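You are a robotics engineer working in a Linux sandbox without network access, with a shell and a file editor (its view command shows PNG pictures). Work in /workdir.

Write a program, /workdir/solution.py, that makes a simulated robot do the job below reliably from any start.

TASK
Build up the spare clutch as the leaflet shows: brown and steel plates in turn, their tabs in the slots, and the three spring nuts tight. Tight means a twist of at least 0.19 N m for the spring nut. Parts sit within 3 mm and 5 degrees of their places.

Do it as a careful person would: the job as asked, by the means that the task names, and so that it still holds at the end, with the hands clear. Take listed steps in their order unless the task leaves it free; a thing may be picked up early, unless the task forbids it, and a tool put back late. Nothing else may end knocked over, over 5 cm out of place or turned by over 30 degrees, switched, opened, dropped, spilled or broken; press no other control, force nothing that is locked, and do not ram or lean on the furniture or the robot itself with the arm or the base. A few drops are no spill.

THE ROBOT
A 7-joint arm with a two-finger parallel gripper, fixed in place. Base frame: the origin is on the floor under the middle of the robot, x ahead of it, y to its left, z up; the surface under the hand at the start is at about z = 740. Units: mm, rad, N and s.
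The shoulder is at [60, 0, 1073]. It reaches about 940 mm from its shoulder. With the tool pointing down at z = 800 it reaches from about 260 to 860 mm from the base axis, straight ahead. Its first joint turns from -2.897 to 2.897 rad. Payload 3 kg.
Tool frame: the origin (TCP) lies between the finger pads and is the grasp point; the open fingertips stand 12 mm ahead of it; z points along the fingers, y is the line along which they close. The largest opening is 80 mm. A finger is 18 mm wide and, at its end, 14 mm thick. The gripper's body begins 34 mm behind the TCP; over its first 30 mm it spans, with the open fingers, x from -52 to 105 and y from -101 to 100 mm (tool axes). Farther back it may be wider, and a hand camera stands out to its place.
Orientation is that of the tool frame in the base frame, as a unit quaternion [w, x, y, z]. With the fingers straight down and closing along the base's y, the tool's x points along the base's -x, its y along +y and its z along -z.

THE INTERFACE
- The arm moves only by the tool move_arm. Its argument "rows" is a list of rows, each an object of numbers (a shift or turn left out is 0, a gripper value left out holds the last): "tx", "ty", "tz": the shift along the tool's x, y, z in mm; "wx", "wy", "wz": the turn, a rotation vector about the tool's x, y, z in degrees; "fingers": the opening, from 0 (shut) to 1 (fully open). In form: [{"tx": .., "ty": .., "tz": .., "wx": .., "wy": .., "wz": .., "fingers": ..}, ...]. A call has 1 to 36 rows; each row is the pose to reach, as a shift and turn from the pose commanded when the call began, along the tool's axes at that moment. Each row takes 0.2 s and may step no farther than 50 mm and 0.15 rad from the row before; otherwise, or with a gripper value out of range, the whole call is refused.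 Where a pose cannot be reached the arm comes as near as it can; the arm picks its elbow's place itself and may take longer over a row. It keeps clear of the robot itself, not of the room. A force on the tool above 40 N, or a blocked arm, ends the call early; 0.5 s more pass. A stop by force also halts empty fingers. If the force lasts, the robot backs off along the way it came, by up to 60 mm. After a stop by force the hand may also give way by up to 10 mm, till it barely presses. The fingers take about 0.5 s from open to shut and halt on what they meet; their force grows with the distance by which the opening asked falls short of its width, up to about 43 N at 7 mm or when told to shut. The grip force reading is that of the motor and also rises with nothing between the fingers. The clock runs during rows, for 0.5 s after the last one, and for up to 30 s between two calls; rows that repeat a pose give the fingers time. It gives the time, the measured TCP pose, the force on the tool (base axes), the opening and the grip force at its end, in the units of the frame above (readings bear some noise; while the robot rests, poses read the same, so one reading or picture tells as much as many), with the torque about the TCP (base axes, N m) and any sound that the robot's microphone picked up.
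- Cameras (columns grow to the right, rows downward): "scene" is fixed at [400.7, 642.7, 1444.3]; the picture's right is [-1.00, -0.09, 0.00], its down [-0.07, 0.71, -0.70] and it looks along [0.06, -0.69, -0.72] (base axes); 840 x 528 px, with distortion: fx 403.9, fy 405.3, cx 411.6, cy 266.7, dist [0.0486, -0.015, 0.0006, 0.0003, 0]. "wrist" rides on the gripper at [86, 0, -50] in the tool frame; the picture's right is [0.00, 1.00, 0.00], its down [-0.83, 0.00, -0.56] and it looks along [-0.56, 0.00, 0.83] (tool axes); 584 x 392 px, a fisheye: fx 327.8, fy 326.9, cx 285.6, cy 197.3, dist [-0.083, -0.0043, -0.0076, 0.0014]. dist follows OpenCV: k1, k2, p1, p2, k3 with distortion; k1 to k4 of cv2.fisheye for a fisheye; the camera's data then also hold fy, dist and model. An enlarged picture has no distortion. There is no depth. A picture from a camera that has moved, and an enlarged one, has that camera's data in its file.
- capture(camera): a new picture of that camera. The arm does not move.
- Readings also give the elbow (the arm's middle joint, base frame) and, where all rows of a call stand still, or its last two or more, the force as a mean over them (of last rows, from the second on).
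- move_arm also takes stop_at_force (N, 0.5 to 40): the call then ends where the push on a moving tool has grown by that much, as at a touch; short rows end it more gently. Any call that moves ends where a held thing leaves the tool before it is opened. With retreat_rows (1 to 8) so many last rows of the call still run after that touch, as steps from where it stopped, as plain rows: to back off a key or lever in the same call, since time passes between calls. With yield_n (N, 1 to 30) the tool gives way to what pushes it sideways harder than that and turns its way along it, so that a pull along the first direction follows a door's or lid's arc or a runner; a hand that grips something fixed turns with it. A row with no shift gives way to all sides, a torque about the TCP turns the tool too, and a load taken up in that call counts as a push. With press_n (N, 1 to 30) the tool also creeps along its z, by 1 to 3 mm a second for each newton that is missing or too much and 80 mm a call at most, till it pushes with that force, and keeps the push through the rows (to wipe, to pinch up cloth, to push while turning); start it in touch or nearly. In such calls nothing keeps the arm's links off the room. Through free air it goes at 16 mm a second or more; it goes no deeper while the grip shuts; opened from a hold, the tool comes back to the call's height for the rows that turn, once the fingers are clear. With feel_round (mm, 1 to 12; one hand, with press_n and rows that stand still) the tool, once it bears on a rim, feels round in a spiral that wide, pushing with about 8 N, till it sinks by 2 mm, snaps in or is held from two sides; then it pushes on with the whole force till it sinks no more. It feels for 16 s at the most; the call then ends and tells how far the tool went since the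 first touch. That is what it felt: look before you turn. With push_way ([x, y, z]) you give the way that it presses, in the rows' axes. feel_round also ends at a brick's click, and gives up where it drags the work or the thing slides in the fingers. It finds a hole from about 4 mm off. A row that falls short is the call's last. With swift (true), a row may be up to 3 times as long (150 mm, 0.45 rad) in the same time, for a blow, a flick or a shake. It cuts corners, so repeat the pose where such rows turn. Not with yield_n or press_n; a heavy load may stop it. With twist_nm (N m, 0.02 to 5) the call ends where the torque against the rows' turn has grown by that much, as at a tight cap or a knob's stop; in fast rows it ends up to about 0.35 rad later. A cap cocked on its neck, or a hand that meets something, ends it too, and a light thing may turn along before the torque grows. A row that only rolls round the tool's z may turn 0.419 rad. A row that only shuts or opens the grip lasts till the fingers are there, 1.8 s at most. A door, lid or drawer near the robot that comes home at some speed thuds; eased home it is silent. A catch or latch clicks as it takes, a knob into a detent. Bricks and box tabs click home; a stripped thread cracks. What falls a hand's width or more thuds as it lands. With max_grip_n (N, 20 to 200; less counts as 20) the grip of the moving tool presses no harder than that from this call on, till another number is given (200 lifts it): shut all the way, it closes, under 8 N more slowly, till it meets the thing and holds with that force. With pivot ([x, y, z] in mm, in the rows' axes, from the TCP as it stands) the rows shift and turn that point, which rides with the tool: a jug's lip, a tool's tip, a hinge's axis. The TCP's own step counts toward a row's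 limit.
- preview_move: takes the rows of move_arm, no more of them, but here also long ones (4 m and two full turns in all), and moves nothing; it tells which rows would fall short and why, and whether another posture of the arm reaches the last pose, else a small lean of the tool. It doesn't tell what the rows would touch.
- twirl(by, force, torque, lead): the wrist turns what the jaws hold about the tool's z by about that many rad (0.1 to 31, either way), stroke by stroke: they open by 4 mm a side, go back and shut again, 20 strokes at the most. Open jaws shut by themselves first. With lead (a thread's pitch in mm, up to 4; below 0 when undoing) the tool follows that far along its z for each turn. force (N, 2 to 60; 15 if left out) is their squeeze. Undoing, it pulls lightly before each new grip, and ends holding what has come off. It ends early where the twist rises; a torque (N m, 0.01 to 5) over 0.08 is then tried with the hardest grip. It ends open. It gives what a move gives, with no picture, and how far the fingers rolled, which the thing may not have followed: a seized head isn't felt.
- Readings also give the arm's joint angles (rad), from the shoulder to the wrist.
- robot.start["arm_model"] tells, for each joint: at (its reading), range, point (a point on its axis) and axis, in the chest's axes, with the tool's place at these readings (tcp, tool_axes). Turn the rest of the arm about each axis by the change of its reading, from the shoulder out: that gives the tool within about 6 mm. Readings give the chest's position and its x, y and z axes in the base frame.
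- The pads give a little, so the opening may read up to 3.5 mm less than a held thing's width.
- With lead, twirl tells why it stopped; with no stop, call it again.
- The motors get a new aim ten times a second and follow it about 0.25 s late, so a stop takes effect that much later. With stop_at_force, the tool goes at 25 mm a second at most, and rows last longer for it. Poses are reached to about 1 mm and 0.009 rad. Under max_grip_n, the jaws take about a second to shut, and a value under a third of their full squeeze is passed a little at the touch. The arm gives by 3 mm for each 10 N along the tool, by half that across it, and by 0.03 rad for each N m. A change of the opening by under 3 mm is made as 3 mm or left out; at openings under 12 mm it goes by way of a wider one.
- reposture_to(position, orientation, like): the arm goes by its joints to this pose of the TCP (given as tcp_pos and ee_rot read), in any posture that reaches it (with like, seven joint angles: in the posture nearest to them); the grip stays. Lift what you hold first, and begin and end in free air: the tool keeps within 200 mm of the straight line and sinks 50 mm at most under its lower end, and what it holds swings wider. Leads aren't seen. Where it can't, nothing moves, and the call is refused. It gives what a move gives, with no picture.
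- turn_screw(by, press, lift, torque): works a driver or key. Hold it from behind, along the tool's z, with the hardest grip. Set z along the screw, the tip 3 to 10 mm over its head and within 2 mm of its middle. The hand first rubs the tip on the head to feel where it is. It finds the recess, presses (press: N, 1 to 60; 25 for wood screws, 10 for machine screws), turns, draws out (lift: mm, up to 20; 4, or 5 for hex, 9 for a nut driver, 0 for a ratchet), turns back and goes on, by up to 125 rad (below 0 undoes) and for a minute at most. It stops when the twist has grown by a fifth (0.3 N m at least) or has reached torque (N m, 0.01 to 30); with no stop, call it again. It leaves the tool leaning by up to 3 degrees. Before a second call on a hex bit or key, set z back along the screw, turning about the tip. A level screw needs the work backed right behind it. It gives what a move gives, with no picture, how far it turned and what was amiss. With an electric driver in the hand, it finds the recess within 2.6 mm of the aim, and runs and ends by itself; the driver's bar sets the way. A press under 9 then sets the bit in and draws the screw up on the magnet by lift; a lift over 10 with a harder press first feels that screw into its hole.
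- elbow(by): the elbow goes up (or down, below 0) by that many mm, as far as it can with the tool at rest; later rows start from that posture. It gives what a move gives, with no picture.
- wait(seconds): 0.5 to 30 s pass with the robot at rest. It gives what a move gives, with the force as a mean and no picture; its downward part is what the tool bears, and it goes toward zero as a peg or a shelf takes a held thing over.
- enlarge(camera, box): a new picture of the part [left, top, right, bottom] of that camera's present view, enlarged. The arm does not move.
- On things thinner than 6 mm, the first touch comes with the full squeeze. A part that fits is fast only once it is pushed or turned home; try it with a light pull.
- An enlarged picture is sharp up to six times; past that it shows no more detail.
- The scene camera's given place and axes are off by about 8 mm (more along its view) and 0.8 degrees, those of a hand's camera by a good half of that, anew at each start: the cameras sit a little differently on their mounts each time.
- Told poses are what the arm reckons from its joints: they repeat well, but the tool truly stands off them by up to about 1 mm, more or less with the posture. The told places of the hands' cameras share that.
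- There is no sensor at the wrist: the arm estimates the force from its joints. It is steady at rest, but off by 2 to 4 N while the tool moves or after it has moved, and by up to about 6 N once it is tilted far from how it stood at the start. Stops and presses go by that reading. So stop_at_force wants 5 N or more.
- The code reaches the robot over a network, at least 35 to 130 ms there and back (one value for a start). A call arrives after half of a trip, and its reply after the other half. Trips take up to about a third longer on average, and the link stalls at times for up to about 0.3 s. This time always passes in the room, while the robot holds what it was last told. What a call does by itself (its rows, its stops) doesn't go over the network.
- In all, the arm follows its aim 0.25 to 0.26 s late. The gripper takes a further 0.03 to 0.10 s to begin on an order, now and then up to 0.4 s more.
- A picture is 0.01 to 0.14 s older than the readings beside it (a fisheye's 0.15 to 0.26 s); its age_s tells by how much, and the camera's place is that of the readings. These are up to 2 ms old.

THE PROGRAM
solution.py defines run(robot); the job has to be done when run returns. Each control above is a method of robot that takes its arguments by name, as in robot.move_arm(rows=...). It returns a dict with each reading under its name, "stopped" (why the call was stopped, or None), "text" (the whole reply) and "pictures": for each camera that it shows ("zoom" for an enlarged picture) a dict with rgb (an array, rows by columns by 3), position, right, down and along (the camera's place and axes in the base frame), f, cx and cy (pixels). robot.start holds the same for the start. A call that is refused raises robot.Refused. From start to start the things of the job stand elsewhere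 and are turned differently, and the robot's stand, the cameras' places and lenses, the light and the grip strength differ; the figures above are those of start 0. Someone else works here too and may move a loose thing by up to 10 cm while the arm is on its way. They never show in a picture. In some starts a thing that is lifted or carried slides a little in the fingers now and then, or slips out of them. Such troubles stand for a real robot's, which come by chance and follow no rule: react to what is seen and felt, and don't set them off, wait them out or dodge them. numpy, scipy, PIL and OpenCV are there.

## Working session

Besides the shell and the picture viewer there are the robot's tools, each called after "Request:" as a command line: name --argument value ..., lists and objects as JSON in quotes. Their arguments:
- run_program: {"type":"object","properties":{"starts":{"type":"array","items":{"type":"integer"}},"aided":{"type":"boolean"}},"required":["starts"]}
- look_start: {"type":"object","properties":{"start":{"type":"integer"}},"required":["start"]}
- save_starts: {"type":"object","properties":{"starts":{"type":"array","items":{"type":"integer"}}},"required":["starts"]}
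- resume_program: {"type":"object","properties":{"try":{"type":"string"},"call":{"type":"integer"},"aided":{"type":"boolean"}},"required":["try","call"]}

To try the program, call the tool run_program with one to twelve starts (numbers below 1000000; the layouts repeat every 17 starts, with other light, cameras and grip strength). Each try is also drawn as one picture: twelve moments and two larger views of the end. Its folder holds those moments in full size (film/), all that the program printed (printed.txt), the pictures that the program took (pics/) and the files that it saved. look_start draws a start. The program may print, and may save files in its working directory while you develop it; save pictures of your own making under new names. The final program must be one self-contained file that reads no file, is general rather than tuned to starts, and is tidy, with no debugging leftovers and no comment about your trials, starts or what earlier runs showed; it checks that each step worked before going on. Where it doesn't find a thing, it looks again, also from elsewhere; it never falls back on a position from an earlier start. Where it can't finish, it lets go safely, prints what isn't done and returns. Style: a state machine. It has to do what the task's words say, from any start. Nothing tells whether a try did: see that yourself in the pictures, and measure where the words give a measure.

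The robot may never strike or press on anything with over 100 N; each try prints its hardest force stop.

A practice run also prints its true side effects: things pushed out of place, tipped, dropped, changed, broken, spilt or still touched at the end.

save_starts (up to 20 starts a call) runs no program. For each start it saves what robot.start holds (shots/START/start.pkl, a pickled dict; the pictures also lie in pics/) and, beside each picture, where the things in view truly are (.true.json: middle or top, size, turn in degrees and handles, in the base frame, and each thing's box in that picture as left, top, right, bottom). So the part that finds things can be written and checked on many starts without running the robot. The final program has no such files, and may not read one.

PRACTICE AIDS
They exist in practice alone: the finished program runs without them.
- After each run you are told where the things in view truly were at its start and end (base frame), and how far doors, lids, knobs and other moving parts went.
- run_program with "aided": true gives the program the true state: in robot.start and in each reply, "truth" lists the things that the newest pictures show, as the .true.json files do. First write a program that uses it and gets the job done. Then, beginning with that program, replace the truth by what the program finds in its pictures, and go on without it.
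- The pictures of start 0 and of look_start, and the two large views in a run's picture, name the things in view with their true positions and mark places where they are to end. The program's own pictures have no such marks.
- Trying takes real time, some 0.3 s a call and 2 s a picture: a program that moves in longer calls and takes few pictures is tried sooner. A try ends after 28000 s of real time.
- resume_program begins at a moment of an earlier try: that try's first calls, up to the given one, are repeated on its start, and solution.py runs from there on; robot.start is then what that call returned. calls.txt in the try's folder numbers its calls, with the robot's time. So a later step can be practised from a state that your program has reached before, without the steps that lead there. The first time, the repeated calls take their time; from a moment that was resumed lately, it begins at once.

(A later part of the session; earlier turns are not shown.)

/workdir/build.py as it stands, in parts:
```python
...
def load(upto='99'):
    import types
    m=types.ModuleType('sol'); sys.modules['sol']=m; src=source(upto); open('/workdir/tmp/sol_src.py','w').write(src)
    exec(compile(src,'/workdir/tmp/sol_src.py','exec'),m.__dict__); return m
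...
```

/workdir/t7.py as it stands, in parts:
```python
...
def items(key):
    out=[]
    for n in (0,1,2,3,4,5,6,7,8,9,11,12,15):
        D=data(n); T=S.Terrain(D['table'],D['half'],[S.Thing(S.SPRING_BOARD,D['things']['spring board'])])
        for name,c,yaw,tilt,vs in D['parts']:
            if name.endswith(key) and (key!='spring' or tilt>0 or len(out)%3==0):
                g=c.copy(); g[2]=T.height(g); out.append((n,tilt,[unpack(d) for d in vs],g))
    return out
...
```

View /workdir/tmp/leaf.png

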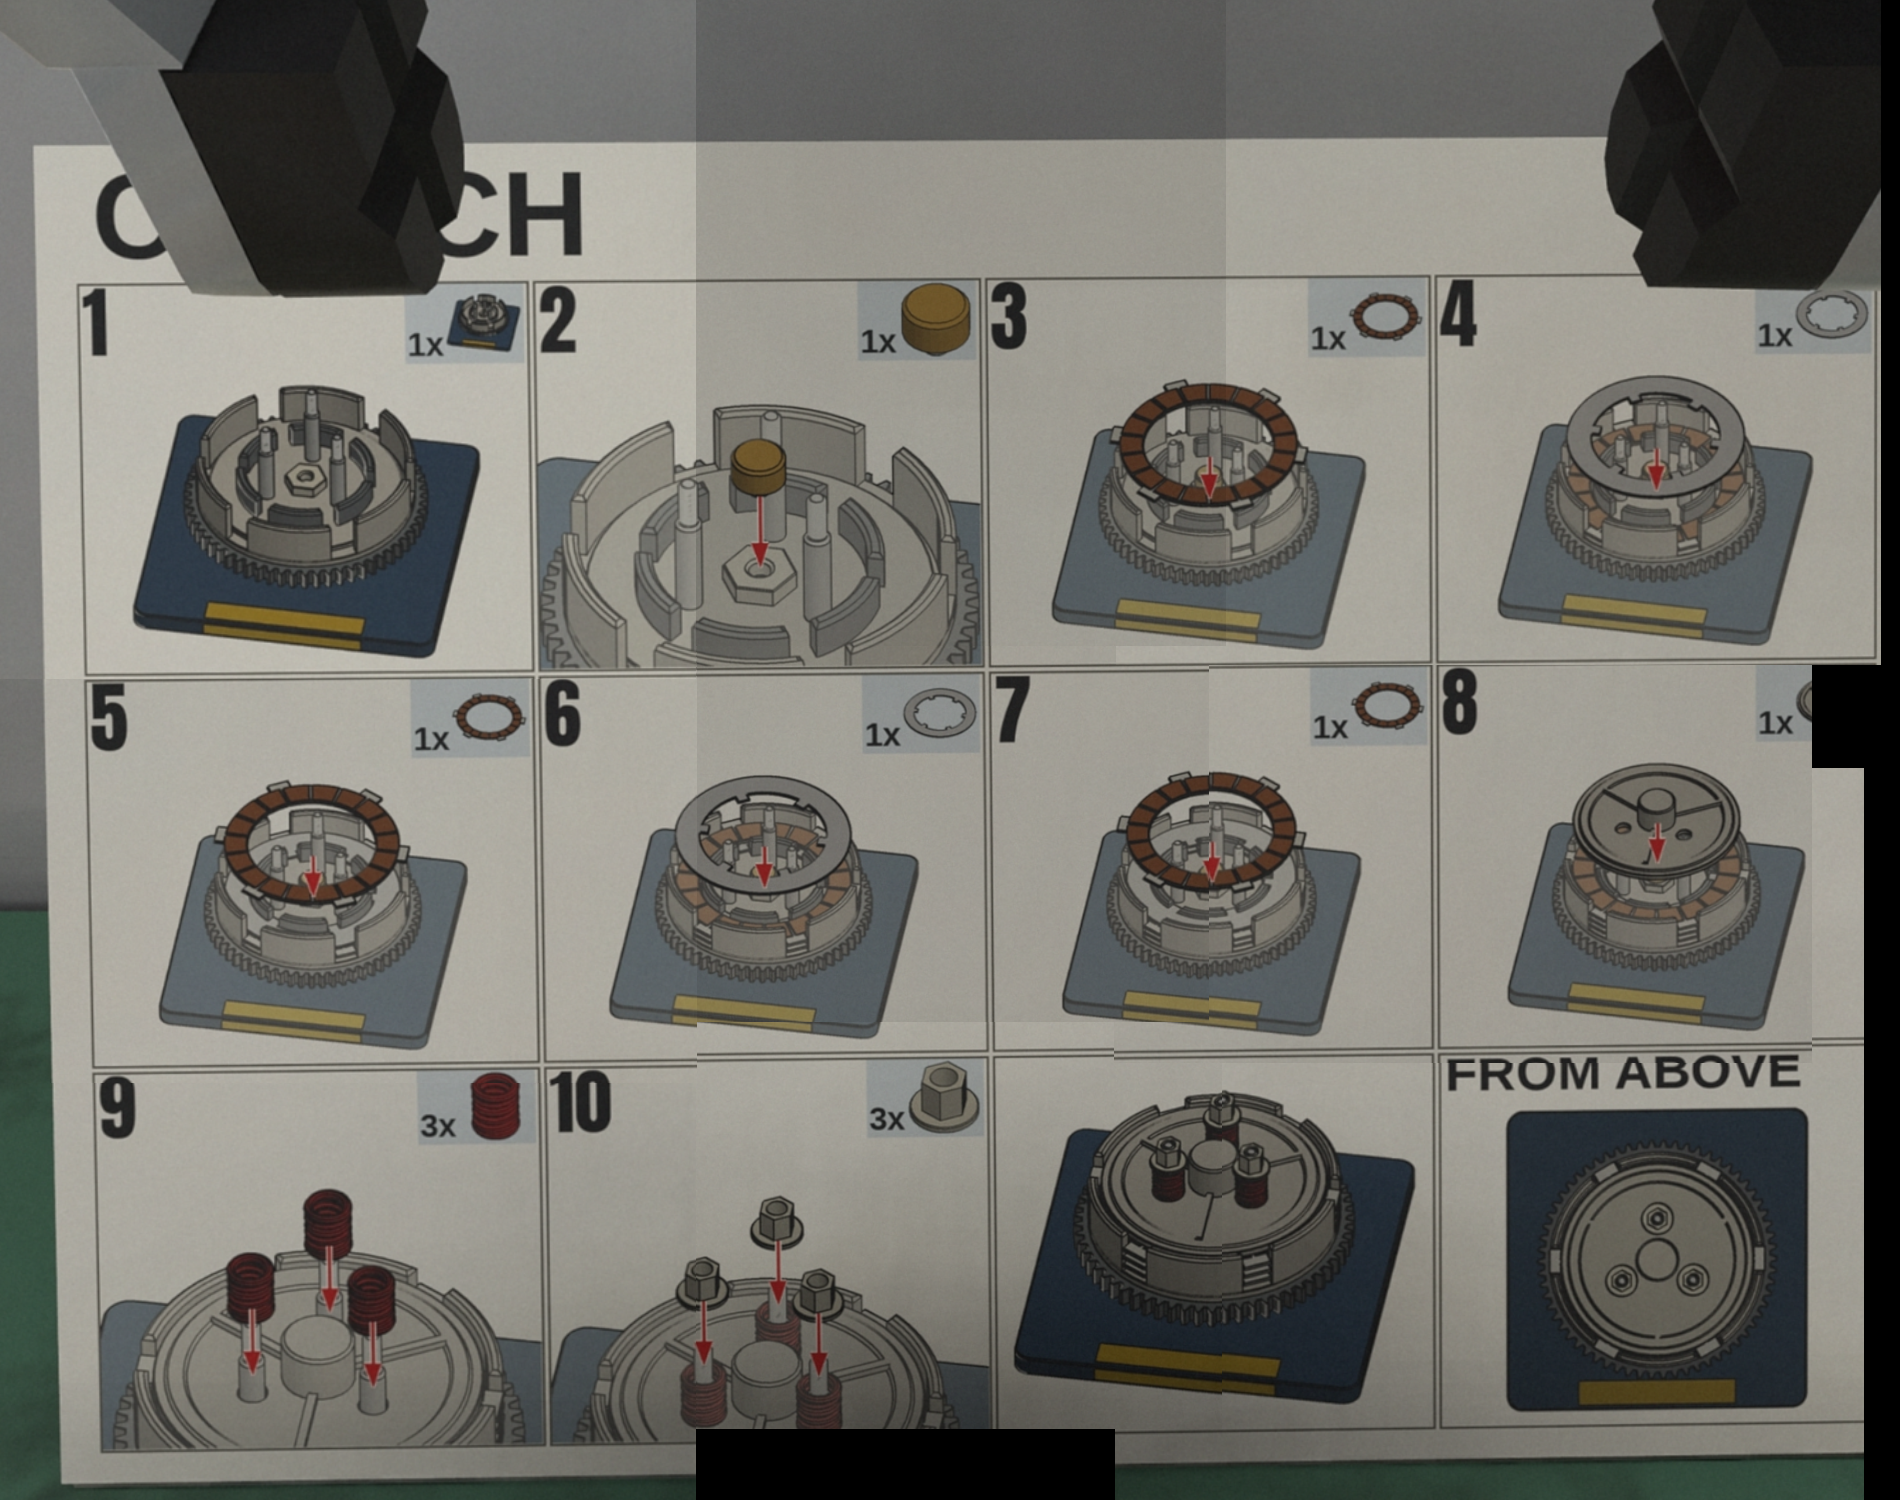

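```bash
cd /workdir && cat src/40_vision.py src/52_parts.py src/57_find.py
```

```text
# ----------------------------------------------------------------------------------------------
# Pictures
# ----------------------------------------------------------------------------------------------

# Colours as (log red/green, log blue/green) under neutral light.
GREEN, WOOD, BLUE = (-0.34, -0.18), (0.17, -0.35), (-0.31, 0.29)


def camera_pose(picture):
    axes = np.array([picture["right"], picture["down"], picture["along"]]).T
    return pose(picture["position"], Rotation.from_matrix(axes).as_matrix())


def lens_project(lens, local):
    """The pixels of points given in the camera's own frame."""
    k = lens.get("dist")
    if lens.get("model") == "fisheye":
        radius = np.hypot(local[..., 0], local[..., 1]) + 1e-9
        angle = np.arctan2(radius, local[..., 2])
        scale = angle * np.polyval([k[3], k[2], k[1], k[0], 1.0], angle ** 2) / radius
    else:
        scale = 1.0 / np.maximum(local[..., 2], 1e-3)
        if k is not None:
            square = np.minimum((local[..., 0] ** 2 + local[..., 1] ** 2) * scale ** 2, 3.0)
            scale = scale * (1.0 + k[0] * square + k[1] * square ** 2)
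    return local[..., :2] * scale[..., None] * (lens["f"], lens.get("fy", lens["f"])) + (lens["cx"], lens["cy"])


def sample(image, pixels):
    pixels = np.clip(pixels, -1e4, 1e4).astype(np.float32)
    return cv2.remap(image, pixels[..., 0], pixels[..., 1], cv2.INTER_LINEAR, borderMode=cv2.BORDER_REPLICATE)


def chroma(rgb):
    logs = np.log(rgb + 4.0)
    return np.stack([logs[..., 0] - logs[..., 1], logs[..., 2] - logs[..., 1]], axis=-1)


def likeness(colours, colour, spread=0.12):
    return np.exp(-0.5 * (((colours - colour) / spread) ** 2).sum(axis=-1))


def hand_hides(local, gap):
    """Which of these points, given in the tool's frame, lie within the fingers or the hand."""
    x, y, z = abs(local[..., 0]), abs(local[..., 1]) - gap / 2, local[..., 2]
    flare = np.clip(-6.0 - z, 0.0, 19.0) * 0.65
    finger = (x < 9.6 + flare / 7) & (y > -1.6) & (y < 14.8 + flare) & (z < FINGERTIP + 0.5)
    return finger | (x < 25) & (z < -33)


class Grid:
    """A square of cells on a level plane; columns run along x and rows along y."""

    def __init__(self, centre, half, cell):
        self.cell, self.z = cell, centre[2]
        self.count = 2 * math.ceil(half / cell) + 1
        self.corner = np.array(centre[:2], float) - cell * (self.count // 2)

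    def point(self, column, row):
        return np.stack(np.broadcast_arrays(self.corner[0] + self.cell * column, self.corner[1] + self.cell * row,
                                            self.z), axis=-1)

    def points(self):
        return self.point(*np.meshgrid(np.arange(self.count), np.arange(self.count)))


class View:
    """A picture with the camera's pose, and for the hand's camera the tool's pose and opening."""

    def __init__(self, picture, camera, tool=None, gap=None, cast=(0.0, 0.0)):
        self.lens = {key: value for key, value in picture.items() if key != "rgb"}
        self.rgb = np.asarray(picture["rgb"], np.float32)
        self.camera, self.tool, self.gap, self.cast = camera, tool, gap, np.array(cast)
        self.tones = cv2.GaussianBlur(16.0 * np.sqrt(self.rgb), (0, 0), 0.7)
        grain = np.median(np.linalg.norm(self.tones[::3, 2::3] - self.tones[::3, 1:-1:3], axis=-1))
        self.contrast = max(4.0, 2.5 * grain)

    def redness(self):
        red = chroma(cv2.GaussianBlur(self.rgb, (0, 0), 0.7))[..., 0] - np.float32(self.cast[0])
        return 30.0 * np.tanh((cv2.GaussianBlur(red, (0, 0), 0.7)[..., None] - 0.58) / 0.12) * np.ones(3, np.float32)

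    @property
    def eye(self):
        return self.camera[:3, 3]

    def project(self, points):
        return lens_project(self.lens, (points - self.eye) @ self.camera[:3, :3])

    def pixels_per_mm(self, point):
        local = (point - self.eye) @ self.camera[:3, :3]
        return self.lens["f"] / math.sqrt(abs(local[2]) * np.linalg.norm(local))

    def shows(self, points, margin=4):
        """Which points lie within the picture and not behind the hand."""
        height, width = self.rgb.shape[:2]
        pixels = self.project(points)
        shown = (pixels > margin).all(axis=-1) & (pixels < (width - 1 - margin, height - 1 - margin)).all(axis=-1)
        shown &= (points - self.eye) @ self.camera[:3, 2] > 1.0
        if self.tool is not None:
            eye = apply(inverse(self.tool), self.eye)
            ray = apply(inverse(self.tool), points) - eye
            for x in (9.5, 5.0, 0.0, -5.0, -9.5):
                share = (x - eye[0]) / np.minimum(ray[..., 0], -1e-6)
                shown &= (share > 1.0) | ~hand_hides(eye + ray * share[..., None], self.gap)
        return shown

    def flatten(self, image, grid):
        """The image as it falls on the grid's plane, and which cells the picture shows."""
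        points = grid.points()
        blur = 0.45 * grid.cell * self.pixels_per_mm(points[grid.count // 2, grid.count // 2])
        if blur > 0.6:
            image = cv2.GaussianBlur(image, (0, 0), blur)
        return sample(image, self.project(points)), self.shows(points)

    def covered(self, grid, points, margin):
        """The cells of the grid that lie, to within the margin, behind one of these points."""
        mask = np.zeros((grid.count, grid.count), np.uint8)
        cells = np.rint((self.onto_plane(points, grid.z)[:, :2] - grid.corner) / grid.cell).astype(int)
        cells = cells[((cells >= 0) & (cells < grid.count)).all(axis=1)]
        mask[cells[:, 1], cells[:, 0]] = 1
        return cv2.dilate(mask, np.ones((3, 3)), iterations=round(margin / grid.cell)) > 0

    def colours(self, grid):
        rgb, shown = self.flatten(self.rgb, grid)
        return chroma(rgb) - self.cast, shown

    def colours_at(self, points):
        return chroma(sample(cv2.blur(self.rgb, (3, 3)), self.project(points)[None])[0]) - self.cast

    def middle(self, z):
        """The point at this height that lies in the middle of the picture."""
        height, width = self.rgb.shape[:2]
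        ray = ((width / 2 - self.lens["cx"]) / self.lens["f"], (height / 2 - self.lens["cy"]) / self.lens["f"], 1.0)
        return self.onto_plane(apply(self.camera, ray), z)

    def onto_plane(self, points, z):
        rays = points - self.eye
        return self.eye + rays * ((z - self.eye[2]) / rays[..., 2:])

    def balance(self):
        """Takes the colour cast from the green of the table."""
        colours = chroma(cv2.blur(self.rgb, (5, 5))[::3, ::3]).reshape(-1, 2)
        green = np.array(GREEN) + (0.05, -0.08)
        for reach in (0.2, 0.14, 0.1, 0.07):
            near = np.linalg.norm(colours - green, axis=1) < reach
            if near.sum() < 300:
                return
            green = np.median(colours[near], axis=0)
        self.cast = green - GREEN


def visible_edges(shape, frame, view, cover=None):
    """The points and directions of the edges that the view shows of a shape at this pose.
    `cover` tells which points of the room lie within other things that may hide it."""
    edges = shape.seen_from(apply(inverse(frame), view.eye))
    points, directions = apply(frame, edges[:, :3]), edges[:, 3:] @ frame[:3, :3].T
    shown = view.shows(points)
    if cover is not None:
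        steps = np.r_[0.8, 1.5, np.arange(2.5, 70.0, 1.5)]
        shown &= ~cover(points[:, None] + unit(view.eye - points)[:, None] * steps[:, None]).any(axis=1)
    return points[shown], directions[shown]


def search(shape, view, frames, reach, cell, keep=1, known=()):
    """Slides the shape, from each of these poses, up to `reach` along x and y over the picture and
    scores how well the picture's edges, but for those of the `known` things, run along the shape's.
    Gives the best (score, pose) pairs."""
    centre = frames[0][:3, 3]
    half = math.ceil(1.3 * shape.radius / cell) + 2
    grid = Grid(centre, reach + half * cell, cell)
    tones, shown = view.flatten(shape.tones(view), grid)
    for thing in known:
        points, directions = visible_edges(thing.shape, thing.frame, view)
        shown &= ~view.covered(grid, np.vstack([points + step * directions for step in np.arange(-2, 2.1, 0.5)]), cell)
    dx, dy = cv2.Sobel(tones, -1, 1, 0, scale=0.25), cv2.Sobel(tones, -1, 0, 1, scale=0.25)
    energy = (dx * dx + dy * dy).sum(axis=-1) + (1.5 * view.contrast) ** 2
    field = np.dstack([(dy * dy - dx * dx).sum(axis=-1), -2 * (dx * dy).sum(axis=-1)]) / energy[..., None]
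    field = cv2.GaussianBlur((field * shown[..., None]).astype(np.float32), (0, 0), 0.7)
    found = []
    for frame in frames:
        edges = shape.seen_from(apply(inverse(frame), view.eye))
        points = apply(frame, edges[:, :3])
        flat = view.onto_plane(points, grid.z)
        along = view.onto_plane(points + 0.1 * edges[:, 3:] @ frame[:3, :3].T, grid.z) - flat
        double = 2 * np.arctan2(along[:, 1], along[:, 0])
        cells = np.clip(np.round((flat - centre)[:, :2] / cell).astype(int) + half, 0, 2 * half)
        template = np.zeros((2 * half + 1, 2 * half + 1, 2), np.float32)
        np.add.at(template, (cells[:, 1], cells[:, 0]), np.c_[np.cos(double), np.sin(double)] / len(cells))
        scores = cv2.matchTemplate(field, template, cv2.TM_CCORR)
        row, column = np.unravel_index(scores.argmax(), scores.shape)
        found.append((float(scores.max()), shifted(frame, grid.point(column + half, row + half) - centre)))
    return sorted(found, key=lambda pair: -pair[0])[:keep]


def nearest_edges(view, tones, points, directions, spread):
    """For each edge sample, the picture's edge next to it: its offset along the sample's normal in
    pixels, how clear it is (0 to 1), and the normals."""
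    pixels = view.project(points)
    along = unit(view.project(points + 0.1 * directions) - pixels)
    normals = np.c_[-along[:, 1], along[:, 0]]
    offsets = np.arange(-int(2.5 * spread) - 3, int(2.5 * spread) + 3.1, 0.5)
    across = pixels[:, None] + normals[:, None] * offsets[:, None]
    profile = sum(sample(tones, across + along[:, None] * step) for step in (-2, -1, 0, 1, 2)) / 5
    slope = np.linalg.norm(profile[:, 2:] - profile[:, :-2], axis=2)
    before, peak, after, offsets = slope[:, :-2], slope[:, 1:-1], slope[:, 2:], offsets[2:-2]
    merit = (peak >= before) * (peak > after) * peak ** 2 / (peak ** 2 + view.contrast ** 2)
    merit = merit * np.exp(-0.5 * (offsets / spread) ** 2)
    best = np.arange(len(points)), merit.argmax(axis=1)
    bend = np.minimum(before[best] - 2 * peak[best] + after[best], -1e-6)
    return offsets[best[1]] + np.clip(0.25 * (before[best] - after[best]) / bend, -0.5, 0.5), merit[best], normals


def refine(shape, views, frame, slack, spreads=(1.5, 1.0, 0.7, 0.5, 0.3, 0.2), cover=None, axes=None):
    """Fits the shape's edges to the pictures, starting from `frame`. `slack` says how far the pose
    is expected to be off, along and about `axes` (the base's, if not given); `spreads` how far from
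    each edge to look, round by round. Gives the pose and the share of edges that were found."""
    axes = np.eye(3) if axes is None else axes
    total, quality = np.zeros(6), 0.0
    for index, spread in enumerate(list(spreads) + [spreads[-1]]):
        if index % 3 == 0:
            local = [(apply(inverse(frame), points), directions @ frame[:3, :3])
                     for points, directions in (visible_edges(shape, frame, view, cover) for view in views)]
        normal_matrix = np.diag(1.0 / np.square(slack))
        gradient, merits = -normal_matrix @ total, []
        for view, (points, directions) in zip(views, local):
            if len(points) < 8:
                continue
            points = apply(frame, points)
            pixels = max(1.0, spread * view.pixels_per_mm(frame[:3, 3]))
            offsets, merit, normals = nearest_edges(view, shape.tones(view), points, directions @ frame[:3, :3].T, pixels)
            slopes = np.stack([((view.project(points + 0.01 * axis) - view.project(points)) * normals).sum(axis=1)
                               for axis in axes.T], axis=1) / 0.01
            jacobian = np.c_[slopes, np.radians(np.cross((points - frame[:3, 3]) @ axes, slopes))]
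            weights = merit / (2.0 + 0.5 * pixels) ** 2
            normal_matrix += jacobian.T @ (jacobian * weights[:, None])
            gradient += jacobian.T @ (offsets * weights)
            merits.append(merit)
        if not merits:
            return frame, 0.0
        step = np.linalg.solve(normal_matrix, gradient)
        total += step
        frame = pose(frame[:3, 3] + axes @ step[:3], turn(*(axes @ step[3:])) @ frame[:3, :3])
        quality = float(np.concatenate(merits).mean())
    return frame, quality


class Eye:
    """The hand's camera and its pose on the tool."""

    def __init__(self, robot, arm):
        self.robot, self.arm = robot, arm
        picture = robot.start["pictures"]["wrist"]
        self.lens = {key: value for key, value in picture.items() if key != "rgb"}
        self.size = np.array(picture["rgb"].shape[1::-1])
        self.mount = inverse(arm.pose) @ camera_pose(picture)
        self.cast = np.zeros(2)

    def view_of(self, picture):
        return View(picture, self.arm.pose @ self.mount, self.arm.pose, self.arm.gap, self.cast)

    def whole(self):
        return self.view_of(self.robot.capture(camera="wrist")["pictures"]["wrist"])

    def zoom(self, centre, radius):
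        """An enlarged picture of the ball of this radius about a point."""
        local = apply(inverse(self.arm.pose @ self.mount), centre)
        middle = np.clip(lens_project(self.lens, local), 20, self.size - 20)
        half = max(48.0, self.lens["f"] * math.atan(radius / np.linalg.norm(local)))
        box = np.r_[np.maximum(middle - half, 0), np.minimum(middle + half, self.size - 1)]
        reply = self.robot.enlarge(camera="wrist", box=[int(round(value)) for value in box])
        return self.view_of(reply["pictures"]["zoom"])

    def aimed_at(self, point, distance, yaw, pitch=0.0, rise=0.0):
        """The tool pose at which the camera sees the point from that far, `rise` degrees above the
        middle of its picture."""
        rotation = hand_rotation(yaw, pitch)
        ray = rotation @ self.mount[:3, :3] @ turn(x=rise) @ UP
        return pose(point - distance * ray - rotation @ self.mount[:3, 3], rotation)


# ----------------------------------------------------------------------------------------------
# Finding the loose things
# ----------------------------------------------------------------------------------------------

class Looks:
    """How a kind of thing shows from above: its colour and the spread of that, the radii between
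    which it has that colour, the tilts at which it may lie, and the turns about its axis that differ."""

    def __init__(self, colour, spread, radii, tilts, spins):
        self.colour, self.spread, self.radii, self.tilts, self.spins = colour, spread, radii, tilts, spins


LEAST_QUALITY = 0.42
METAL = (0.0, -0.02), (0.11, 0.14)
LOOKS = {
    DRIVER: Looks((0.2, -0.95), (0.14, 0.3), (0, 12), (0,), range(0, 360, 3)),
    COVER: Looks(*METAL, (0, 50), (0, 15), range(0, 120, 5)),
    BROWN: Looks((0.45, -0.47), (0.07, 0.12), (39, 50), (0, 15), range(0, 60, 3)),
    STEEL: Looks(*METAL, (39, 50), (0,), range(0, 60, 3)),
    PUSHER: Looks((0.23, -0.9), (0.13, 0.25), (0, 7), (0, 46, 90, 135, 180), (0,)),
    SPRING: Looks((1.15, -0.1), (0.4, 0.22), (0, 7), (0, 30, 60, 90), (0,)),
    NUT: Looks(*METAL, (0, 7), (0, 35, 70, 105, 140, 180), range(0, 60, 12))}


def is_small(shape):
    return shape.radius < 20


def resting_poses(shape, ground, tilt, step=None, spins=None):
    """The poses in which the shape may lie at this tilt on this point of the ground."""
    lean = turn(y=tilt)
    height = DRIVER_AXIS if shape is DRIVER else -(shape.edges[:, :3] @ lean[2]).min()
    yaws = (0,) if tilt % 180 == 0 else range(0, 360, step or (20 if is_small(shape) else 60))
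    return [pose(ground + height * UP, turn(z=yaw) @ lean @ turn(z=spin - yaw))
            for yaw in yaws for spin in spins or LOOKS[shape].spins]


def flipped(frame):
    return frame @ pose(rotation=turn(x=180))


def right_colour(shape, frame, views, cover=None):
    """The plates' rims are much alike: tells whether this one is brown if, and only if, it should be."""
    if shape not in (BROWN, STEEL, COVER):
        return True
    face = Shape("face", [arc(radius, 3.5, 60) for radius in (41, 45, 49)])
    brown = [likeness(view.colours_at(points), LOOKS[BROWN].colour, (0.12, 0.2)) > 0.3
             for view in views for points in visible_edges(face, frame, view, cover)[:1] if len(points)]
    if VERBOSE and brown: print('      brown', shape.name, np.concatenate(brown).mean().round(2))  # DEV
    return bool(brown) and (np.concatenate(brown).mean() > 0.4) == (shape is BROWN)


def best_fit(shape, views, fits, cover=None):
    """Of these pairs of a pose and its quality, the one that accounts for most edges."""
    def merit(fit):
        return (fit[1] - 0.4) * sum(len(visible_edges(shape, fit[0], view, cover)[0]) for view in views)

    fits = [(frame, quality * right_colour(shape, frame, views, cover)) for frame, quality in fits]
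    frame, quality = max(fits, key=merit)
    if shape is PUSHER:
        frame, quality = max((frame, quality), refine(shape, views, flipped(frame), (1, 1, 1, 3, 3, 3), cover=cover), key=merit)
    return flipped(frame) if shape is SPRING and tilt_of(frame) > 90 else frame, quality


def identify(shape, views, ground, reach, cover=None, likely=None):
    """Finds how the shape lies near this point of the ground. Gives the pose and its quality."""
    cell = 0.4 if is_small(shape) else 1.0
    slack = (4, 4, 4) + ((0.1, 0.1, 3) if shape is DRIVER else (15, 15, 15))
    guesses = [resting_poses(shape, ground, tilt) for tilt in LOOKS[shape].tilts] + [[likely]] * (likely is not None)
    return best_fit(shape, views, [locate(shape, views, frames, reach, cell, slack, 2, cover) for frames in guesses], cover)


def colour_spots(shape, view, grid, free):
    """Where the free cells of the grid have the shape's colour: pairs of a score (0 to 1) and a point."""
    looks = LOOKS[shape]
    colours, shown = view.colours(grid)
    match = likeness(colours, looks.colour, looks.spread) * shown * free
    inner, outer = np.array(looks.radii) / grid.cell
    scores = ring_mean(match, inner, outer) - ring_mean(match, 1.2 * outer + 4, 1.2 * outer + 8)
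    if inner > 0:
        scores -= 0.7 * ring_mean(match, 0, 0.8 * inner)
    rows, columns = np.nonzero((scores > 0.15) & (scores == ndimage.maximum_filter(scores, int(2 * outer))))
    return list(zip(scores[rows, columns], grid.point(columns, rows)))


def find_loose(views, table, fixed, wanted, masked):
    """Looks for as many things of each shape as are wanted, the large ones first. `fixed` are the
    things known to stand on the table; in front of the `masked` ones it does not look."""
    grids = [Grid(view.middle(table.height + 17), 200, 1.5) for view in views]
    free, found = [table.inset(grid.points()) > 8 for grid in grids], []

    def mask(things):
        for thing in things:
            points = thing.skin()
            for view, grid, cells in zip(views, grids, free):
                cells &= ~view.covered(grid, points, 3.0)

    mask(masked)
    for shape in (shape for shape in LOOKS if wanted[shape] > 0):
        terrain = terrain_of(table, *fixed, *found)
        spots = [(score, point, index) for index, view in enumerate(views)
                 for score, point in colour_spots(shape, view, grids[index], free[index])
                 if terrain.height(point, 4) < table.height + 60]
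        fits, tried = [], []
        for score, point, index in sorted(spots, key=lambda spot: -spot[0]):
            seen = [views[index].onto_plane(thing.position, point[2]) for _, _, thing in fits]
            if any(flat_distance(point, other) < 0.4 * shape.radius + 7 for other in seen + tried):
                continue
            if len(tried) > 3 or len(fits) >= wanted[shape] and score < 0.7 * fits[wanted[shape] - 1][0]:
                break
            ground = np.r_[point[:2], terrain.height(point + polar(LOOKS[shape].radii[0], 45))]
            others = sorted((view for view in views if view is not views[index] and view.shows(point, 25)),
                            key=lambda view: flat_distance(view.eye, point))
            frame, quality = identify(shape, [views[index]] + others[:2], ground, 30 if shape is DRIVER else 12,
                                      terrain.buries)
            thing = Thing(shape, frame)
            if VERBOSE: print('   spot', shape.name, round(score, 2), point.round(), len(others), 'q', round(quality, 2), frame[:3, 3].round(1), round(tilt_of(frame)), round(terrain.lift(thing.skin(7), 1), 1))  # DEV
            if quality < LEAST_QUALITY or abs(terrain.lift(thing.skin(7), 1)) > 20:
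                tried.append(point)
            elif all(np.linalg.norm(thing.position - other.position) > 10 for _, _, other in fits):
                fits.append((score, quality, thing))
        things = [thing for _, _, thing in sorted(fits, key=lambda fit: -fit[0] - 2 * fit[1])[:wanted[shape]]]
        mask(things)
        found += things
    return found


def find_in_basket(shape, views, built, terrain, phantoms):
    """Looks for a part that lies in, on or against the things that are built up, the basket first."""
    small, cover = is_small(shape), within(built)
    reach, cell, step, tilts = (80, 0.5, 16, LOOKS[shape].tilts) if small else (110, 1.0, 6, (0, 12, 24, 38, 52))
    fits = []
    for view, height in itertools.product(views[:2], range(round(BASE_TOP), 42, step)):
        ground = built[0].position + height * UP
        frames = [frame for tilt in tilts for frame in resting_poses(shape, ground, tilt, 30, None if small else (0,))]
        for _, frame in search(shape, view, frames, reach, cell, 2, built + phantoms):
            frames = [frame @ pose(rotation=turn(z=spin)) for spin in LOOKS[shape].spins]
            frame, quality = locate(shape, sorted(views, key=lambda other: other is not view), frames, 3, cell,
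                                    (4, 4, 4, 10, 10, 10), 1, cover)
            skin = Thing(shape, frame).skin(7)
            taken = any(thing.shape is shape and math.dist(thing.position, frame[:3, 3]) < 2.5 for thing in built + phantoms)
            if VERBOSE: print('   rummage', height, round(quality, 2), frame[:3, 3].round(1), round(tilt_of(frame)), cover(skin).mean().round(2), round(terrain.lift(skin, 1), 1), taken)  # DEV
            if cover(skin).mean() < 0.2 and terrain.lift(skin, 1) > -4 and not taken:
                fits.append((frame, quality))
    frame, quality = best_fit(shape, views, fits, cover) if fits else (None, 0.0)
    if fits: debug('rummage', views, [(shape, frame)], quality, cover)  # DEV
    return Thing(shape, frame) if quality > LEAST_QUALITY else None
```

```bash
cd /workdir && grep -n "tighten\|nut at\|stroke" runs/021_start27/printed.txt | cut -c1-170; cat ed.py; sed -n 1,60p src/30_shapes.py
```

```text
237:      nut at [ 0.01 -0.05 40.01] yaw 15.3
238:      stroke False 9.6 [ 1.5  1.1 -1.3] [516.3 331.3 839.3] [-0.1, 0.31, 0.09] yaw 170.9
242:      nut at [ 0.25 -0.29 39.47] yaw -9.0
243:      stroke True 9.6 [ 1.7  0.4 -0.7] [515.8 331.4 838. ] [0.05, 0.22, 0.0] yaw -9.1
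244:      stroke True 9.6 [ 1.8  2.4 -0.2] [515.6 331.4 838.2] [-0.2, 0.22, 0.05] yaw -8.9
245:      stroke True 9.6 [0.2 2.8 0.2] [515.2 331.5 838.8] [-0.45, 0.07, 0.04] yaw -8.8
246:      stroke True 9.3 [0.6 0.7 0.1] [516.2 331.4 838.7] [-0.13, 0.19, 0.15] yaw -9.1
250:      nut at [ 0.3  -0.22 36.96] yaw -8.3
251:      stroke True 9.6 [0.1 1.9 0.9] [515.7 331.4 835.9] [-0.05, 0.28, 0.04] yaw -68.4
252:      stroke True 9.6 [-0.9  2.4  1.5] [515.5 331.7 835.9] [-0.24, 0.08, -0.05] yaw -68.5
253:      stroke True 9.6 [ 1.2  0.6 -0.1] [515.5 331.4 835.6] [0.05, 0.41, -0.02] yaw -68.5
254:      stroke True 9.3 [-2.   1.7 -1.5] [515.6 331.9 836. ] [-0.26, 0.23, -0.08] yaw -68.8
258:      nut at [ 0.25 -0.23 34.23] yaw -8.2
259:      tighten True 9.6 [0.8 0.5 0.5] [0.29, 0.16, -0.02] 24.4 yaw 93.9
260:      tighten True 9.6 [0.4 1.5 0.6] [-0.08, 0.1, 0.13] 24.1 yaw 75.6
261:      tighten True 9.6 [ 2.6  1.  -1.6] [-0.11, 0.3, 0.12] 24.1 yaw 57.9
262:      tighten True 9.6 [0.8 1.3 0.4] [-0.3, 0.07, 0.07] 24.1 yaw 39.6
263:      tighten True 9.6 [ 1.3  1.9 -1.1] [-0.28, 0.11, 0.1] 23.9 yaw 21.9
264:      tighten True 9.6 [0.8 0.7 1. ] [-0.07, 0.23, 0.05] 23.6 yaw 3.7
265:      tighten True 9.6 [ 2.1  0.2 -1.1] [-0.11, 0.39, 0.09] 24.7 yaw -14.0
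266:      tighten True 9.6 [1.3 0.9 0. ] [-0.19, 0.27, 0.23] 24.2 yaw -32.2
270:      nut at [ 0.24 -0.27 33.85] yaw 28.2
271:      tighten True 9.6 [0.9 1.6 0. ] [-0.11, 0.04, -0.18] 23.6 yaw 130.5
272:      tighten True 9.6 [ 1.4  2.2 -0.6] [-0.14, 0.11, -0.03] 23.9 yaw 112.6
273:      tighten True 9.6 [0.9 0.7 0. ] [-0.15, 0.16, 0.03] 24.0 yaw 94.6
274:      tighten True 9.6 [1.2 0.3 0.2] [-0.02, 0.17, -0.11] 23.9 yaw 76.5
275:      tighten True 10.7 [ 2.9  0.7 -1.1] [0.07, 0.12, 0.15] 23.6 yaw 58.6
298:      nut at [ 0.03 -0.05 39.92] yaw -29.2
299:      stroke True 9.6 [0.7 0.8 1.4] [543.1 304.5 838.7] [-0.16, 0.08, 0.05] yaw -29.2
300:      stroke True 9.6 [ 0.7 -0.6 -2.2] [543.2 304.4 838.9] [-0.02, 0.11, -0.04] yaw -29.1
301:      stroke True 9.3 [ 0.8  0.2 -1. ] [543.2 304.5 839.3] [-0.03, 0.05, -0.24] yaw -29.3
302:      stroke True 9.3 [ 1.2  0.6 -1.6] [543.4 304.2 839.4] [0.12, 0.06, 0.04] yaw -29.1
306:      nut at [ 0.19 -0.32 37.  ] yaw -28.6
307:      stroke True 9.6 [ 0.7  0.2 -0.5] [543.2 304.4 836. ] [0.08, 0.06, -0.07] yaw -28.5
308:      stroke True 9.6 [ 0.4  1.6 -1.3] [542.8 304.6 836. ] [-0.04, 0.08, -0.01] yaw -28.5
309:      stroke True 9.3 [ 1.   2.  -1.3] [542.8 304.5 836.6] [-0.19, 0.28, -0.01] yaw -28.7
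310:      stroke True 9.3 [ 1.5  2.1 -0.3] [542.6 304.7 836.6] [-0.14, 0.24, -0.14] yaw -28.7
314:      nut at [ 0.23 -0.28 34.32] yaw -28.0
315:      tighten True 9.6 [ 0.9  1.2 -0.9] [-0.14, 0.08, 0.05] 23.8 yaw 134.4
316:      tighten True 9.6 [ 1.2  0.3 -0.2] [0.0, 0.13, -0.1] 24.1 yaw 116.1
317:      tighten True 9.6 [ 0.7  1.2 -0.3] [-0.23, 0.1, 0.22] 24.1 yaw 98.2
318:      tighten True 9.6 [ 1.8  1.4 -2.9] [-0.01, 0.27, 0.12] 24.0 yaw 79.9
319:      tighten True 9.6 [ 0.8  0.5 -1.2] [0.21, -0.05, 0.16] 24.4 yaw 62.1
320:      tighten True 9.6 [-0.2  1.1 -0.7] [0.05, 0.02, -0.04] 23.7 yaw 44.2
321:      tighten True 9.6 [ 0.6  1.3 -0.7] [-0.12, 0.27, -0.08] 24.2 yaw 26.0
322:      tighten True 9.6 [-0.2  0.3 -1.2] [0.05, -0.1, -0.13] 23.6 yaw 8.1
326:      nut at [ 0.21 -0.31 33.92] yaw 8.2
327:      tighten True 9.6 [ 2.1  1.  -0.7] [-0.2, 0.39, 0.09] 24.2 yaw 110.5
328:      tighten True 9.6 [ 0.2  0.2 -0.3] [0.03, 0.24, -0.05] 23.7 yaw 92.4
329:      tighten True 9.6 [ 2.7  1.9 -1.8] [-0.22, 0.31, 0.08] 23.9 yaw 74.5
330:      tighten True 9.6 [1.5 0.9 0.3] [-0.1, 0.22, -0.25] 23.7 yaw 56.6
331:      tighten True 9.6 [ 0.7  1.2 -0.8] [-0.12, 0.22, 0.23] 24.3 yaw 38.4
332:      tighten True 10.4 [ 0.1  1.4 -0.7] [-0.14, 0.03, 0.05] 24.0 yaw 20.4
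382:      nut at [ 0.05 -0.01 39.98] yaw 0.6
383:      stroke True 9.6 [ 2.3  1.5 -0.1] [551.9 341.8 838.7] [-0.08, 0.31, 0.26] yaw -59.3
384:      stroke True 9.6 [-2.3 -1.5 -0.2] [552.1 341.7 839.4] [0.09, 0.21, 0.0] yaw -59.3
385:      stroke True 9.6 [ 1.9 -1.2 -1. ] [552.  341.7 838.5] [0.05, 0.22, -0.09] yaw -59.3
386:      stroke True 9.3 [-1.9  0.8 -0.3] [551.9 341.9 838.9] [0.01, 0.07, -0.12] yaw -59.5
390:      nut at [ 0.21 -0.26 36.94] yaw 0.8
391:      stroke True 9.6 [ 1.8  0.2 -0.1] [552.4 341.5 835.8] [0.01, 0.29, 0.18] yaw -59.3
392:      stroke True 9.6 [ 2.2  1.5 -0.6] [552.2 341.6 835.5] [-0.04, 0.06, -0.14] yaw -59.2
393:      stroke True 9.6 [ 0.7  1.4 -0.4] [552.4 341.4 835.3] [-0.14, 0.07, -0.05] yaw -59.1
394:      stroke True 9.6 [ 1.3  0.9 -0.5] [552.5 341.3 835.8] [-0.05, 0.21, -0.16] yaw -59.2
398:      nut at [ 0.2  -0.26 34.31] yaw 1.5
399:      tighten True 9.6 [ 0.6  0.6 -0.1] [0.24, 0.11, 0.11] 24.1 yaw 103.4
400:      tighten True 9.6 [ 2.   1.4 -1.4] [0.03, 0.35, 0.01] 24.6 yaw 85.5
401:      tighten True 9.6 [1.1 0.3 0.3] [-0.04, 0.34, -0.03] 23.9 yaw 67.6
402:      tighten True 9.6 [ 0.9  1.  -1.4] [0.01, 0.21, 0.04] 24.2 yaw 49.7
403:      tighten True 9.6 [ 5.5  2.7 -0.5] [-0.23, 0.27, 0.13] 24.6 yaw 31.5
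404:      tighten True 9.6 [4.7 1.4 0.1] [-0.04, 0.16, 0.1] 24.0 yaw 13.6
405:      tighten True 9.6 [ 4.4 -1.  -0.3] [0.06, 0.31, 0.22] 23.7 yaw -4.7
406:      tighten True 9.6 [ 4.  -1.4 -0.5] [0.05, 0.0, -0.04] 24.2 yaw -22.6
410:      nut at [ 0.24 -0.29 33.89] yaw -22.1
411:      tighten True 9.6 [ 0.5  1.5 -1.1] [-0.07, 0.08, -0.06] 24.2 yaw 140.2
412:      tighten True 9.6 [ 2.1  1.7 -1.1] [-0.11, 0.18, 0.02] 24.1 yaw 121.8
413:      tighten True 9.6 [1.8 1.3 0. ] [-0.2, 0.31, -0.02] 24.0 yaw 103.6
414:      tighten True 9.6 [ 1.5  1.1 -0.8] [-0.1, 0.35, -0.04] 24.1 yaw 85.7
415:      tighten True 9.6 [ 1.3  2.7 -0.2] [-0.05, 0.15, 0.0] 23.9 yaw 68.0
416:      tighten True 10.1 [ 0.2  1.1 -0.6] [0.02, 0.06, 0.11] 24.1 yaw 50.1
def sub(f,a,b,n=1):
    p='/workdir/src/'+f; s=open(p).read(); assert s.count(a)>=1,(f,a); assert n!=1 or s.count(a)==1,(f,a,s.count(a)); open(p,'w').write(s.replace(a,b))
def swap(f,start,end,new):
    p='/workdir/src/'+f; s=open(p).read(); a=s.index(start); b=s.index(end,a+1) if end else len(s); open(p,'w').write(s[:a]+new+s[b:])
# ----------------------------------------------------------------------------------------------
# The shapes of the things, as the edges that a camera sees of them
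# ----------------------------------------------------------------------------------------------

SKIN_STEP = 0.65


def arc(radius, z, count, centre=(0, 0), first=0.0, last=360.0):
    """Edge samples: rows of a point and the edge's direction there."""
    a = np.radians(first + (last - first) * (np.arange(count) + 0.5) / count)
    return np.c_[centre[0] + radius * np.cos(a), centre[1] + radius * np.sin(a), np.full(count, z),
                 -np.sin(a), np.cos(a), np.zeros(count)]


def line(start, end, count):
    start, end = np.array(start, float), np.array(end, float)
    share = (np.arange(count)[:, None] + 0.5) / count
    return np.c_[start + share * (end - start), np.tile(unit(end - start), (count, 1))]


def repeated(edges, times):
    edges = np.vstack(edges)
    rotations = [turn(z=360.0 * k / times) for k in range(times)]
    return np.vstack([np.c_[edges[:, :3] @ r.T, edges[:, 3:] @ r.T] for r in rotations])


def rectangle(x, y, half_x, half_y, z, spacing):
    corners = [(x - half_x, y - half_y, z), (x + half_x, y - half_y, z),
               (x + half_x, y + half_y, z), (x - half_x, y + half_y, z)]
    return np.vstack([line(a, b, max(1, round(math.dist(a, b) / spacing)))
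                      for a, b in zip(corners, corners[1:] + corners[:1])])


def cylindrical(points):
    """Radius, angle from the nearest multiple of 60 degrees, and height."""
    x, y, z = np.moveaxis(points, -1, 0)
    return np.hypot(x, y), np.abs(wrap(np.degrees(np.arctan2(y, x)), 60.0)), z


def slab(x, y, half_x, half_y, height, slope=0.0):
    """Points that cover a rectangle, level or rising along x."""
    u, v = np.mgrid[-half_x:half_x + 0.1:SKIN_STEP, -half_y:half_y + 0.1:SKIN_STEP].reshape(2, -1)
    return np.c_[x + u, y + v, height + slope * u]


class Shape:
    """Sharp edges, upright tubes (x, y, radius, bottom, top) whose outline depends on the viewer,
    a test for points within the body, by which hidden edges are left out, and further top faces."""

    def __init__(self, name, edges, inside=None, tubes=(), tops=(), depth=70.0):
        self.name, self.edges, self.inside, self.tubes, self.tops = name, np.vstack(edges), inside, tubes, tops
        self.radius = np.linalg.norm(self.edges[:, :3], axis=1).max()
        self.steps = np.r_[np.arange(0.8, 6.0, 0.6), np.arange(6.0, depth, 1.5)]

    def skin(self):
        """Points all over the surface."""
        points = list(self.tops)
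        if self.inside is not None:
            span = min(self.radius + 1, 68.0)
```

```bash
cd /workdir && python3 - <<'E'
import pickle
L=pickle.load(open('runs/021_start27/log.pkl','rb'))
for i,s in enumerate(L['states'][100:],100): print(i,s['state'],s['call'])
for c in L['calls'][574:590]:
    print(c[0], {k:(v if k!='rows' else len(v)) for k,v in c[1].items()}, '|', c[2]['text'].replace('\n',' ; ')[:420])
print([t for t in L['views'][-1]['truth'] if 'nut' in t['name']])
E
cat runs/021_start27/calls.txt | tail -5; ls runs/021_start27
```

```text
100 choose 536
101 screw 536
102 choose 557
103 screw 557
104 choose 573
105 screw 573
106 choose 587
107 finish 587
enlarge {'camera': 'wrist', 'box': [181, 27, 464, 310]} | 1.57 times; it has an f, cx and cy of its own
enlarge {'camera': 'wrist', 'box': [246, 188, 345, 286]} | 5.65 times; it has an f, cx and cy of its own
move_arm {'rows': 15} | time: 1254.9 ; tcp_pos: [552.3, 342.0, 847.7] ; ee_rot: [0.0, 0.982, -0.19, 0.001] ; force: [2.2, 1.1, -0.9] ; mean force: [2.28, 1.22, -0.84] ; torque: [-0.24, 0.35, 0.0] ; finger_gap: 17.4 ; grasp_force: 0.1 ; joint angles: [1.11, 0.545, -0.511, 2.019, 0.414, 0.677, -2.424] ; elbow: [196.1, 184.0, 1305.9] ; joints allow a turn about the tool's z of: [4.887, -2.094] ; chest position: [-0.1, -0.2, 1073.1] ; chest axe
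move_arm {'rows': 10, 'stop_at_force': 7.0} | time: 1257.5 ; tcp_pos: [552.1, 340.9, 833.4] ; ee_rot: [0.0, 0.982, -0.19, -0.003] ; force: [1.1, 0.7, -0.4] ; torque: [-0.08, 0.11, 0.03] ; finger_gap: 17.4 ; grasp_force: 0.2 ; joint angles: [1.087, 0.571, -0.487, 2.014, 0.431, 0.663, -2.44] ; elbow: [202.1, 187.9, 1299.0] ; joints allow a turn about the tool's z of: [4.887, -2.094] ; chest position: [-0.1, -0.2, 1073.1] ; chest axes: [[1.0, 0.0, 0.0], [0.0, 1.0, 
move_arm {'rows': 3, 'max_grip_n': 200} | time: 1258.8 ; tcp_pos: [552.2, 341.2, 833.4] ; ee_rot: [0.0, 0.982, -0.19, -0.003] ; force: [2.1, 1.6, -0.2] ; mean force: [1.83, 1.28, -0.34] ; torque: [0.0, 0.14, 0.01] ; finger_gap: 9.6 ; grasp_force: 23.8 ; joint angles: [1.087, 0.572, -0.487, 2.012, 0.431, 0.661, -2.44] ; elbow: [202.1, 187.9, 1299.0] ; joints allow a turn about the tool's z of: [4.887, -2.094] ; chest position: [-0.1, -0.2, 1073.1] ; chest axe
move_arm {'rows': 7, 'twist_nm': 0.55} | time: 1260.8 ; tcp_pos: [552.2, 341.2, 833.4] ; ee_rot: [-0.001, 0.94, -0.34, -0.003] ; force: [0.5, 1.5, -1.1] ; torque: [-0.07, 0.08, -0.06] ; finger_gap: 9.6 ; grasp_force: 24.2 ; joint angles: [1.15, 0.592, -0.553, 2.009, 0.497, 0.677, -2.169] ; elbow: [195.0, 197.0, 1296.1] ; joints allow a turn about the tool's z of: [4.538, -2.443] ; chest position: [-0.1, -0.2, 1073.1] ; chest axes: [[1.0, 0.0, 0.0], [0.0, 1.
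move_arm {'rows': 7, 'twist_nm': 0.55} | time: 1262.8 ; tcp_pos: [552.2, 341.2, 833.3] ; ee_rot: [0.001, 0.874, -0.486, -0.002] ; force: [2.1, 1.7, -1.1] ; torque: [-0.11, 0.18, 0.02] ; finger_gap: 9.6 ; grasp_force: 24.1 ; joint angles: [1.192, 0.609, -0.597, 2.005, 0.534, 0.689, -1.873] ; elbow: [190.0, 203.1, 1293.2] ; joints allow a turn about the tool's z of: [4.189, -2.793] ; chest position: [-0.1, -0.2, 1073.1] ; chest axes: [[1.0, 0.0, 0.0], [0.0, 1
move_arm {'rows': 7, 'twist_nm': 0.55} | time: 1264.7 ; tcp_pos: [552.1, 341.2, 833.3] ; ee_rot: [0.001, 0.786, -0.618, -0.002] ; force: [1.8, 1.3, 0.0] ; torque: [-0.2, 0.31, -0.02] ; finger_gap: 9.6 ; grasp_force: 24.0 ; joint angles: [1.251, 0.635, -0.66, 2.0, 0.599, 0.71, -1.595] ; elbow: [183.0, 212.1, 1289.0] ; joints allow a turn about the tool's z of: [4.014, -2.967] ; chest position: [-0.1, -0.2, 1073.1] ; chest axes: [[1.0, 0.0, 0.0], [0.0, 1.0, 0
move_arm {'rows': 7, 'twist_nm': 0.55} | time: 1266.7 ; tcp_pos: [552.1, 341.2, 833.3] ; ee_rot: [0.0, -0.68, 0.733, 0.002] ; force: [1.5, 1.1, -0.8] ; torque: [-0.1, 0.35, -0.04] ; finger_gap: 9.6 ; grasp_force: 24.1 ; joint angles: [1.309, 0.665, -0.721, 1.995, 0.663, 0.731, -1.319] ; elbow: [176.1, 221.2, 1284.1] ; joints allow a turn about the tool's z of: [3.665, -3.316] ; chest position: [-0.1, -0.2, 1073.1] ; chest axes: [[1.0, 0.0, 0.0], [0.0, 1.0, 
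move_arm {'rows': 7, 'twist_nm': 0.55} | time: 1268.7 ; tcp_pos: [552.1, 341.3, 833.2] ; ee_rot: [-0.002, -0.559, 0.829, 0.0] ; force: [1.3, 2.7, -0.2] ; torque: [-0.05, 0.15, 0.0] ; finger_gap: 9.6 ; grasp_force: 23.9 ; joint angles: [1.344, 0.686, -0.761, 1.99, 0.696, 0.75, -1.028] ; elbow: [171.1, 228.1, 1278.9] ; joints allow a turn about the tool's z of: [3.316, -3.665] ; chest position: [-0.1, -0.2, 1073.1] ; chest axes: [[1.0, 0.0, 0.0], [0.0, 1.0, 0
move_arm {'rows': 7, 'twist_nm': 0.55} | time: 1271.0 ; tcp_pos: [552.2, 341.4, 833.2] ; ee_rot: [-0.001, -0.423, 0.906, 0.0] ; force: [0.2, 1.1, -0.6] ; torque: [0.02, 0.06, 0.11] ; finger_gap: 10.1 ; grasp_force: 24.1 ; joint angles: [1.393, 0.719, -0.815, 1.984, 0.756, 0.773, -0.749] ; elbow: [163.8, 236.1, 1274.0] ; joints allow a turn about the tool's z of: [2.967, -4.014] ; chest position: [-0.1, -0.2, 1073.1] ; chest axes: [[1.0, 0.0, 0.0], [0.0, 1.0
move_arm {'rows': 3} | time: 1272.2 ; tcp_pos: [552.2, 341.4, 833.2] ; ee_rot: [-0.001, -0.423, 0.906, 0.0] ; force: [0.0, 1.4, -0.6] ; mean force: [0.03, 1.4, -0.54] ; torque: [-0.02, -0.01, 0.04] ; finger_gap: 18.3 ; grasp_force: 0.1 ; joint angles: [1.393, 0.719, -0.815, 1.984, 0.756, 0.773, -0.749] ; elbow: [163.8, 236.1, 1274.0] ; joints allow a turn about the tool's z of: [2.967, -4.014] ; chest position: [-0.1, -0.2, 1073.1] ; chest
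move_arm {'rows': 6} | time: 1274.0 ; tcp_pos: [552.0, 341.2, 852.9] ; ee_rot: [-0.001, -0.423, 0.906, 0.0] ; force: [0.7, 0.7, -0.9] ; mean force: [0.6, 0.71, -0.9] ; torque: [-0.01, 0.25, -0.09] ; finger_gap: 18.3 ; grasp_force: 0.0 ; joint angles: [1.414, 0.681, -0.845, 1.993, 0.716, 0.798, -0.728] ; elbow: [159.0, 228.8, 1283.9] ; joints allow a turn about the tool's z of: [2.967, -4.014] ; chest position: [-0.1, -0.2, 1073.1] ; chest 
move_arm {'rows': 12} | time: 1276.9 ; tcp_pos: [552.4, 341.4, 973.3] ; ee_rot: [-0.001, -0.423, 0.906, 0.0] ; force: [0.3, 1.1, -2.0] ; mean force: [0.39, 1.02, -1.93] ; torque: [-0.02, 0.07, 0.0] ; finger_gap: 18.3 ; grasp_force: 0.1 ; joint angles: [1.571, 0.489, -1.056, 1.967, 0.511, 0.986, -0.606] ; elbow: [131.9, 183.9, 1332.8] ; joints allow a turn about the tool's z of: [2.967, -3.316] ; chest position: [-0.1, -0.2, 1073.1] ; chest 
[{'name': 'spring nut', 'centre': [552.0, 342.0, 824.0], 'size': [17.0, 17.0, 11.0], 'yaw': 68.0, 'tilt': 0, 'foot_top_z': [818.0, 829.0]}, {'name': 'spring nut', 'centre': [515.0, 331.0, 823.0], 'size': [17.0, 17.0, 11.0], 'yaw': -68.0, 'tilt': 0, 'foot_top_z': [818.0, 829.0]}, {'name': 'spring nut', 'centre': [543.0, 305.0, 823.0], 'size': [17.0, 17.0, 11.0], 'yaw': -56.0, 'tilt': 0, 'foot_top_z': [818.0, 829.0]}]
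584 1268.7 s move_arm
585 1271.0 s move_arm
586 1272.2 s move_arm
587 1274.0 s move_arm
588 1276.9 s move_arm
calls.txt
film
film.png
log.pkl
pics
printed.txt
solution.py
```

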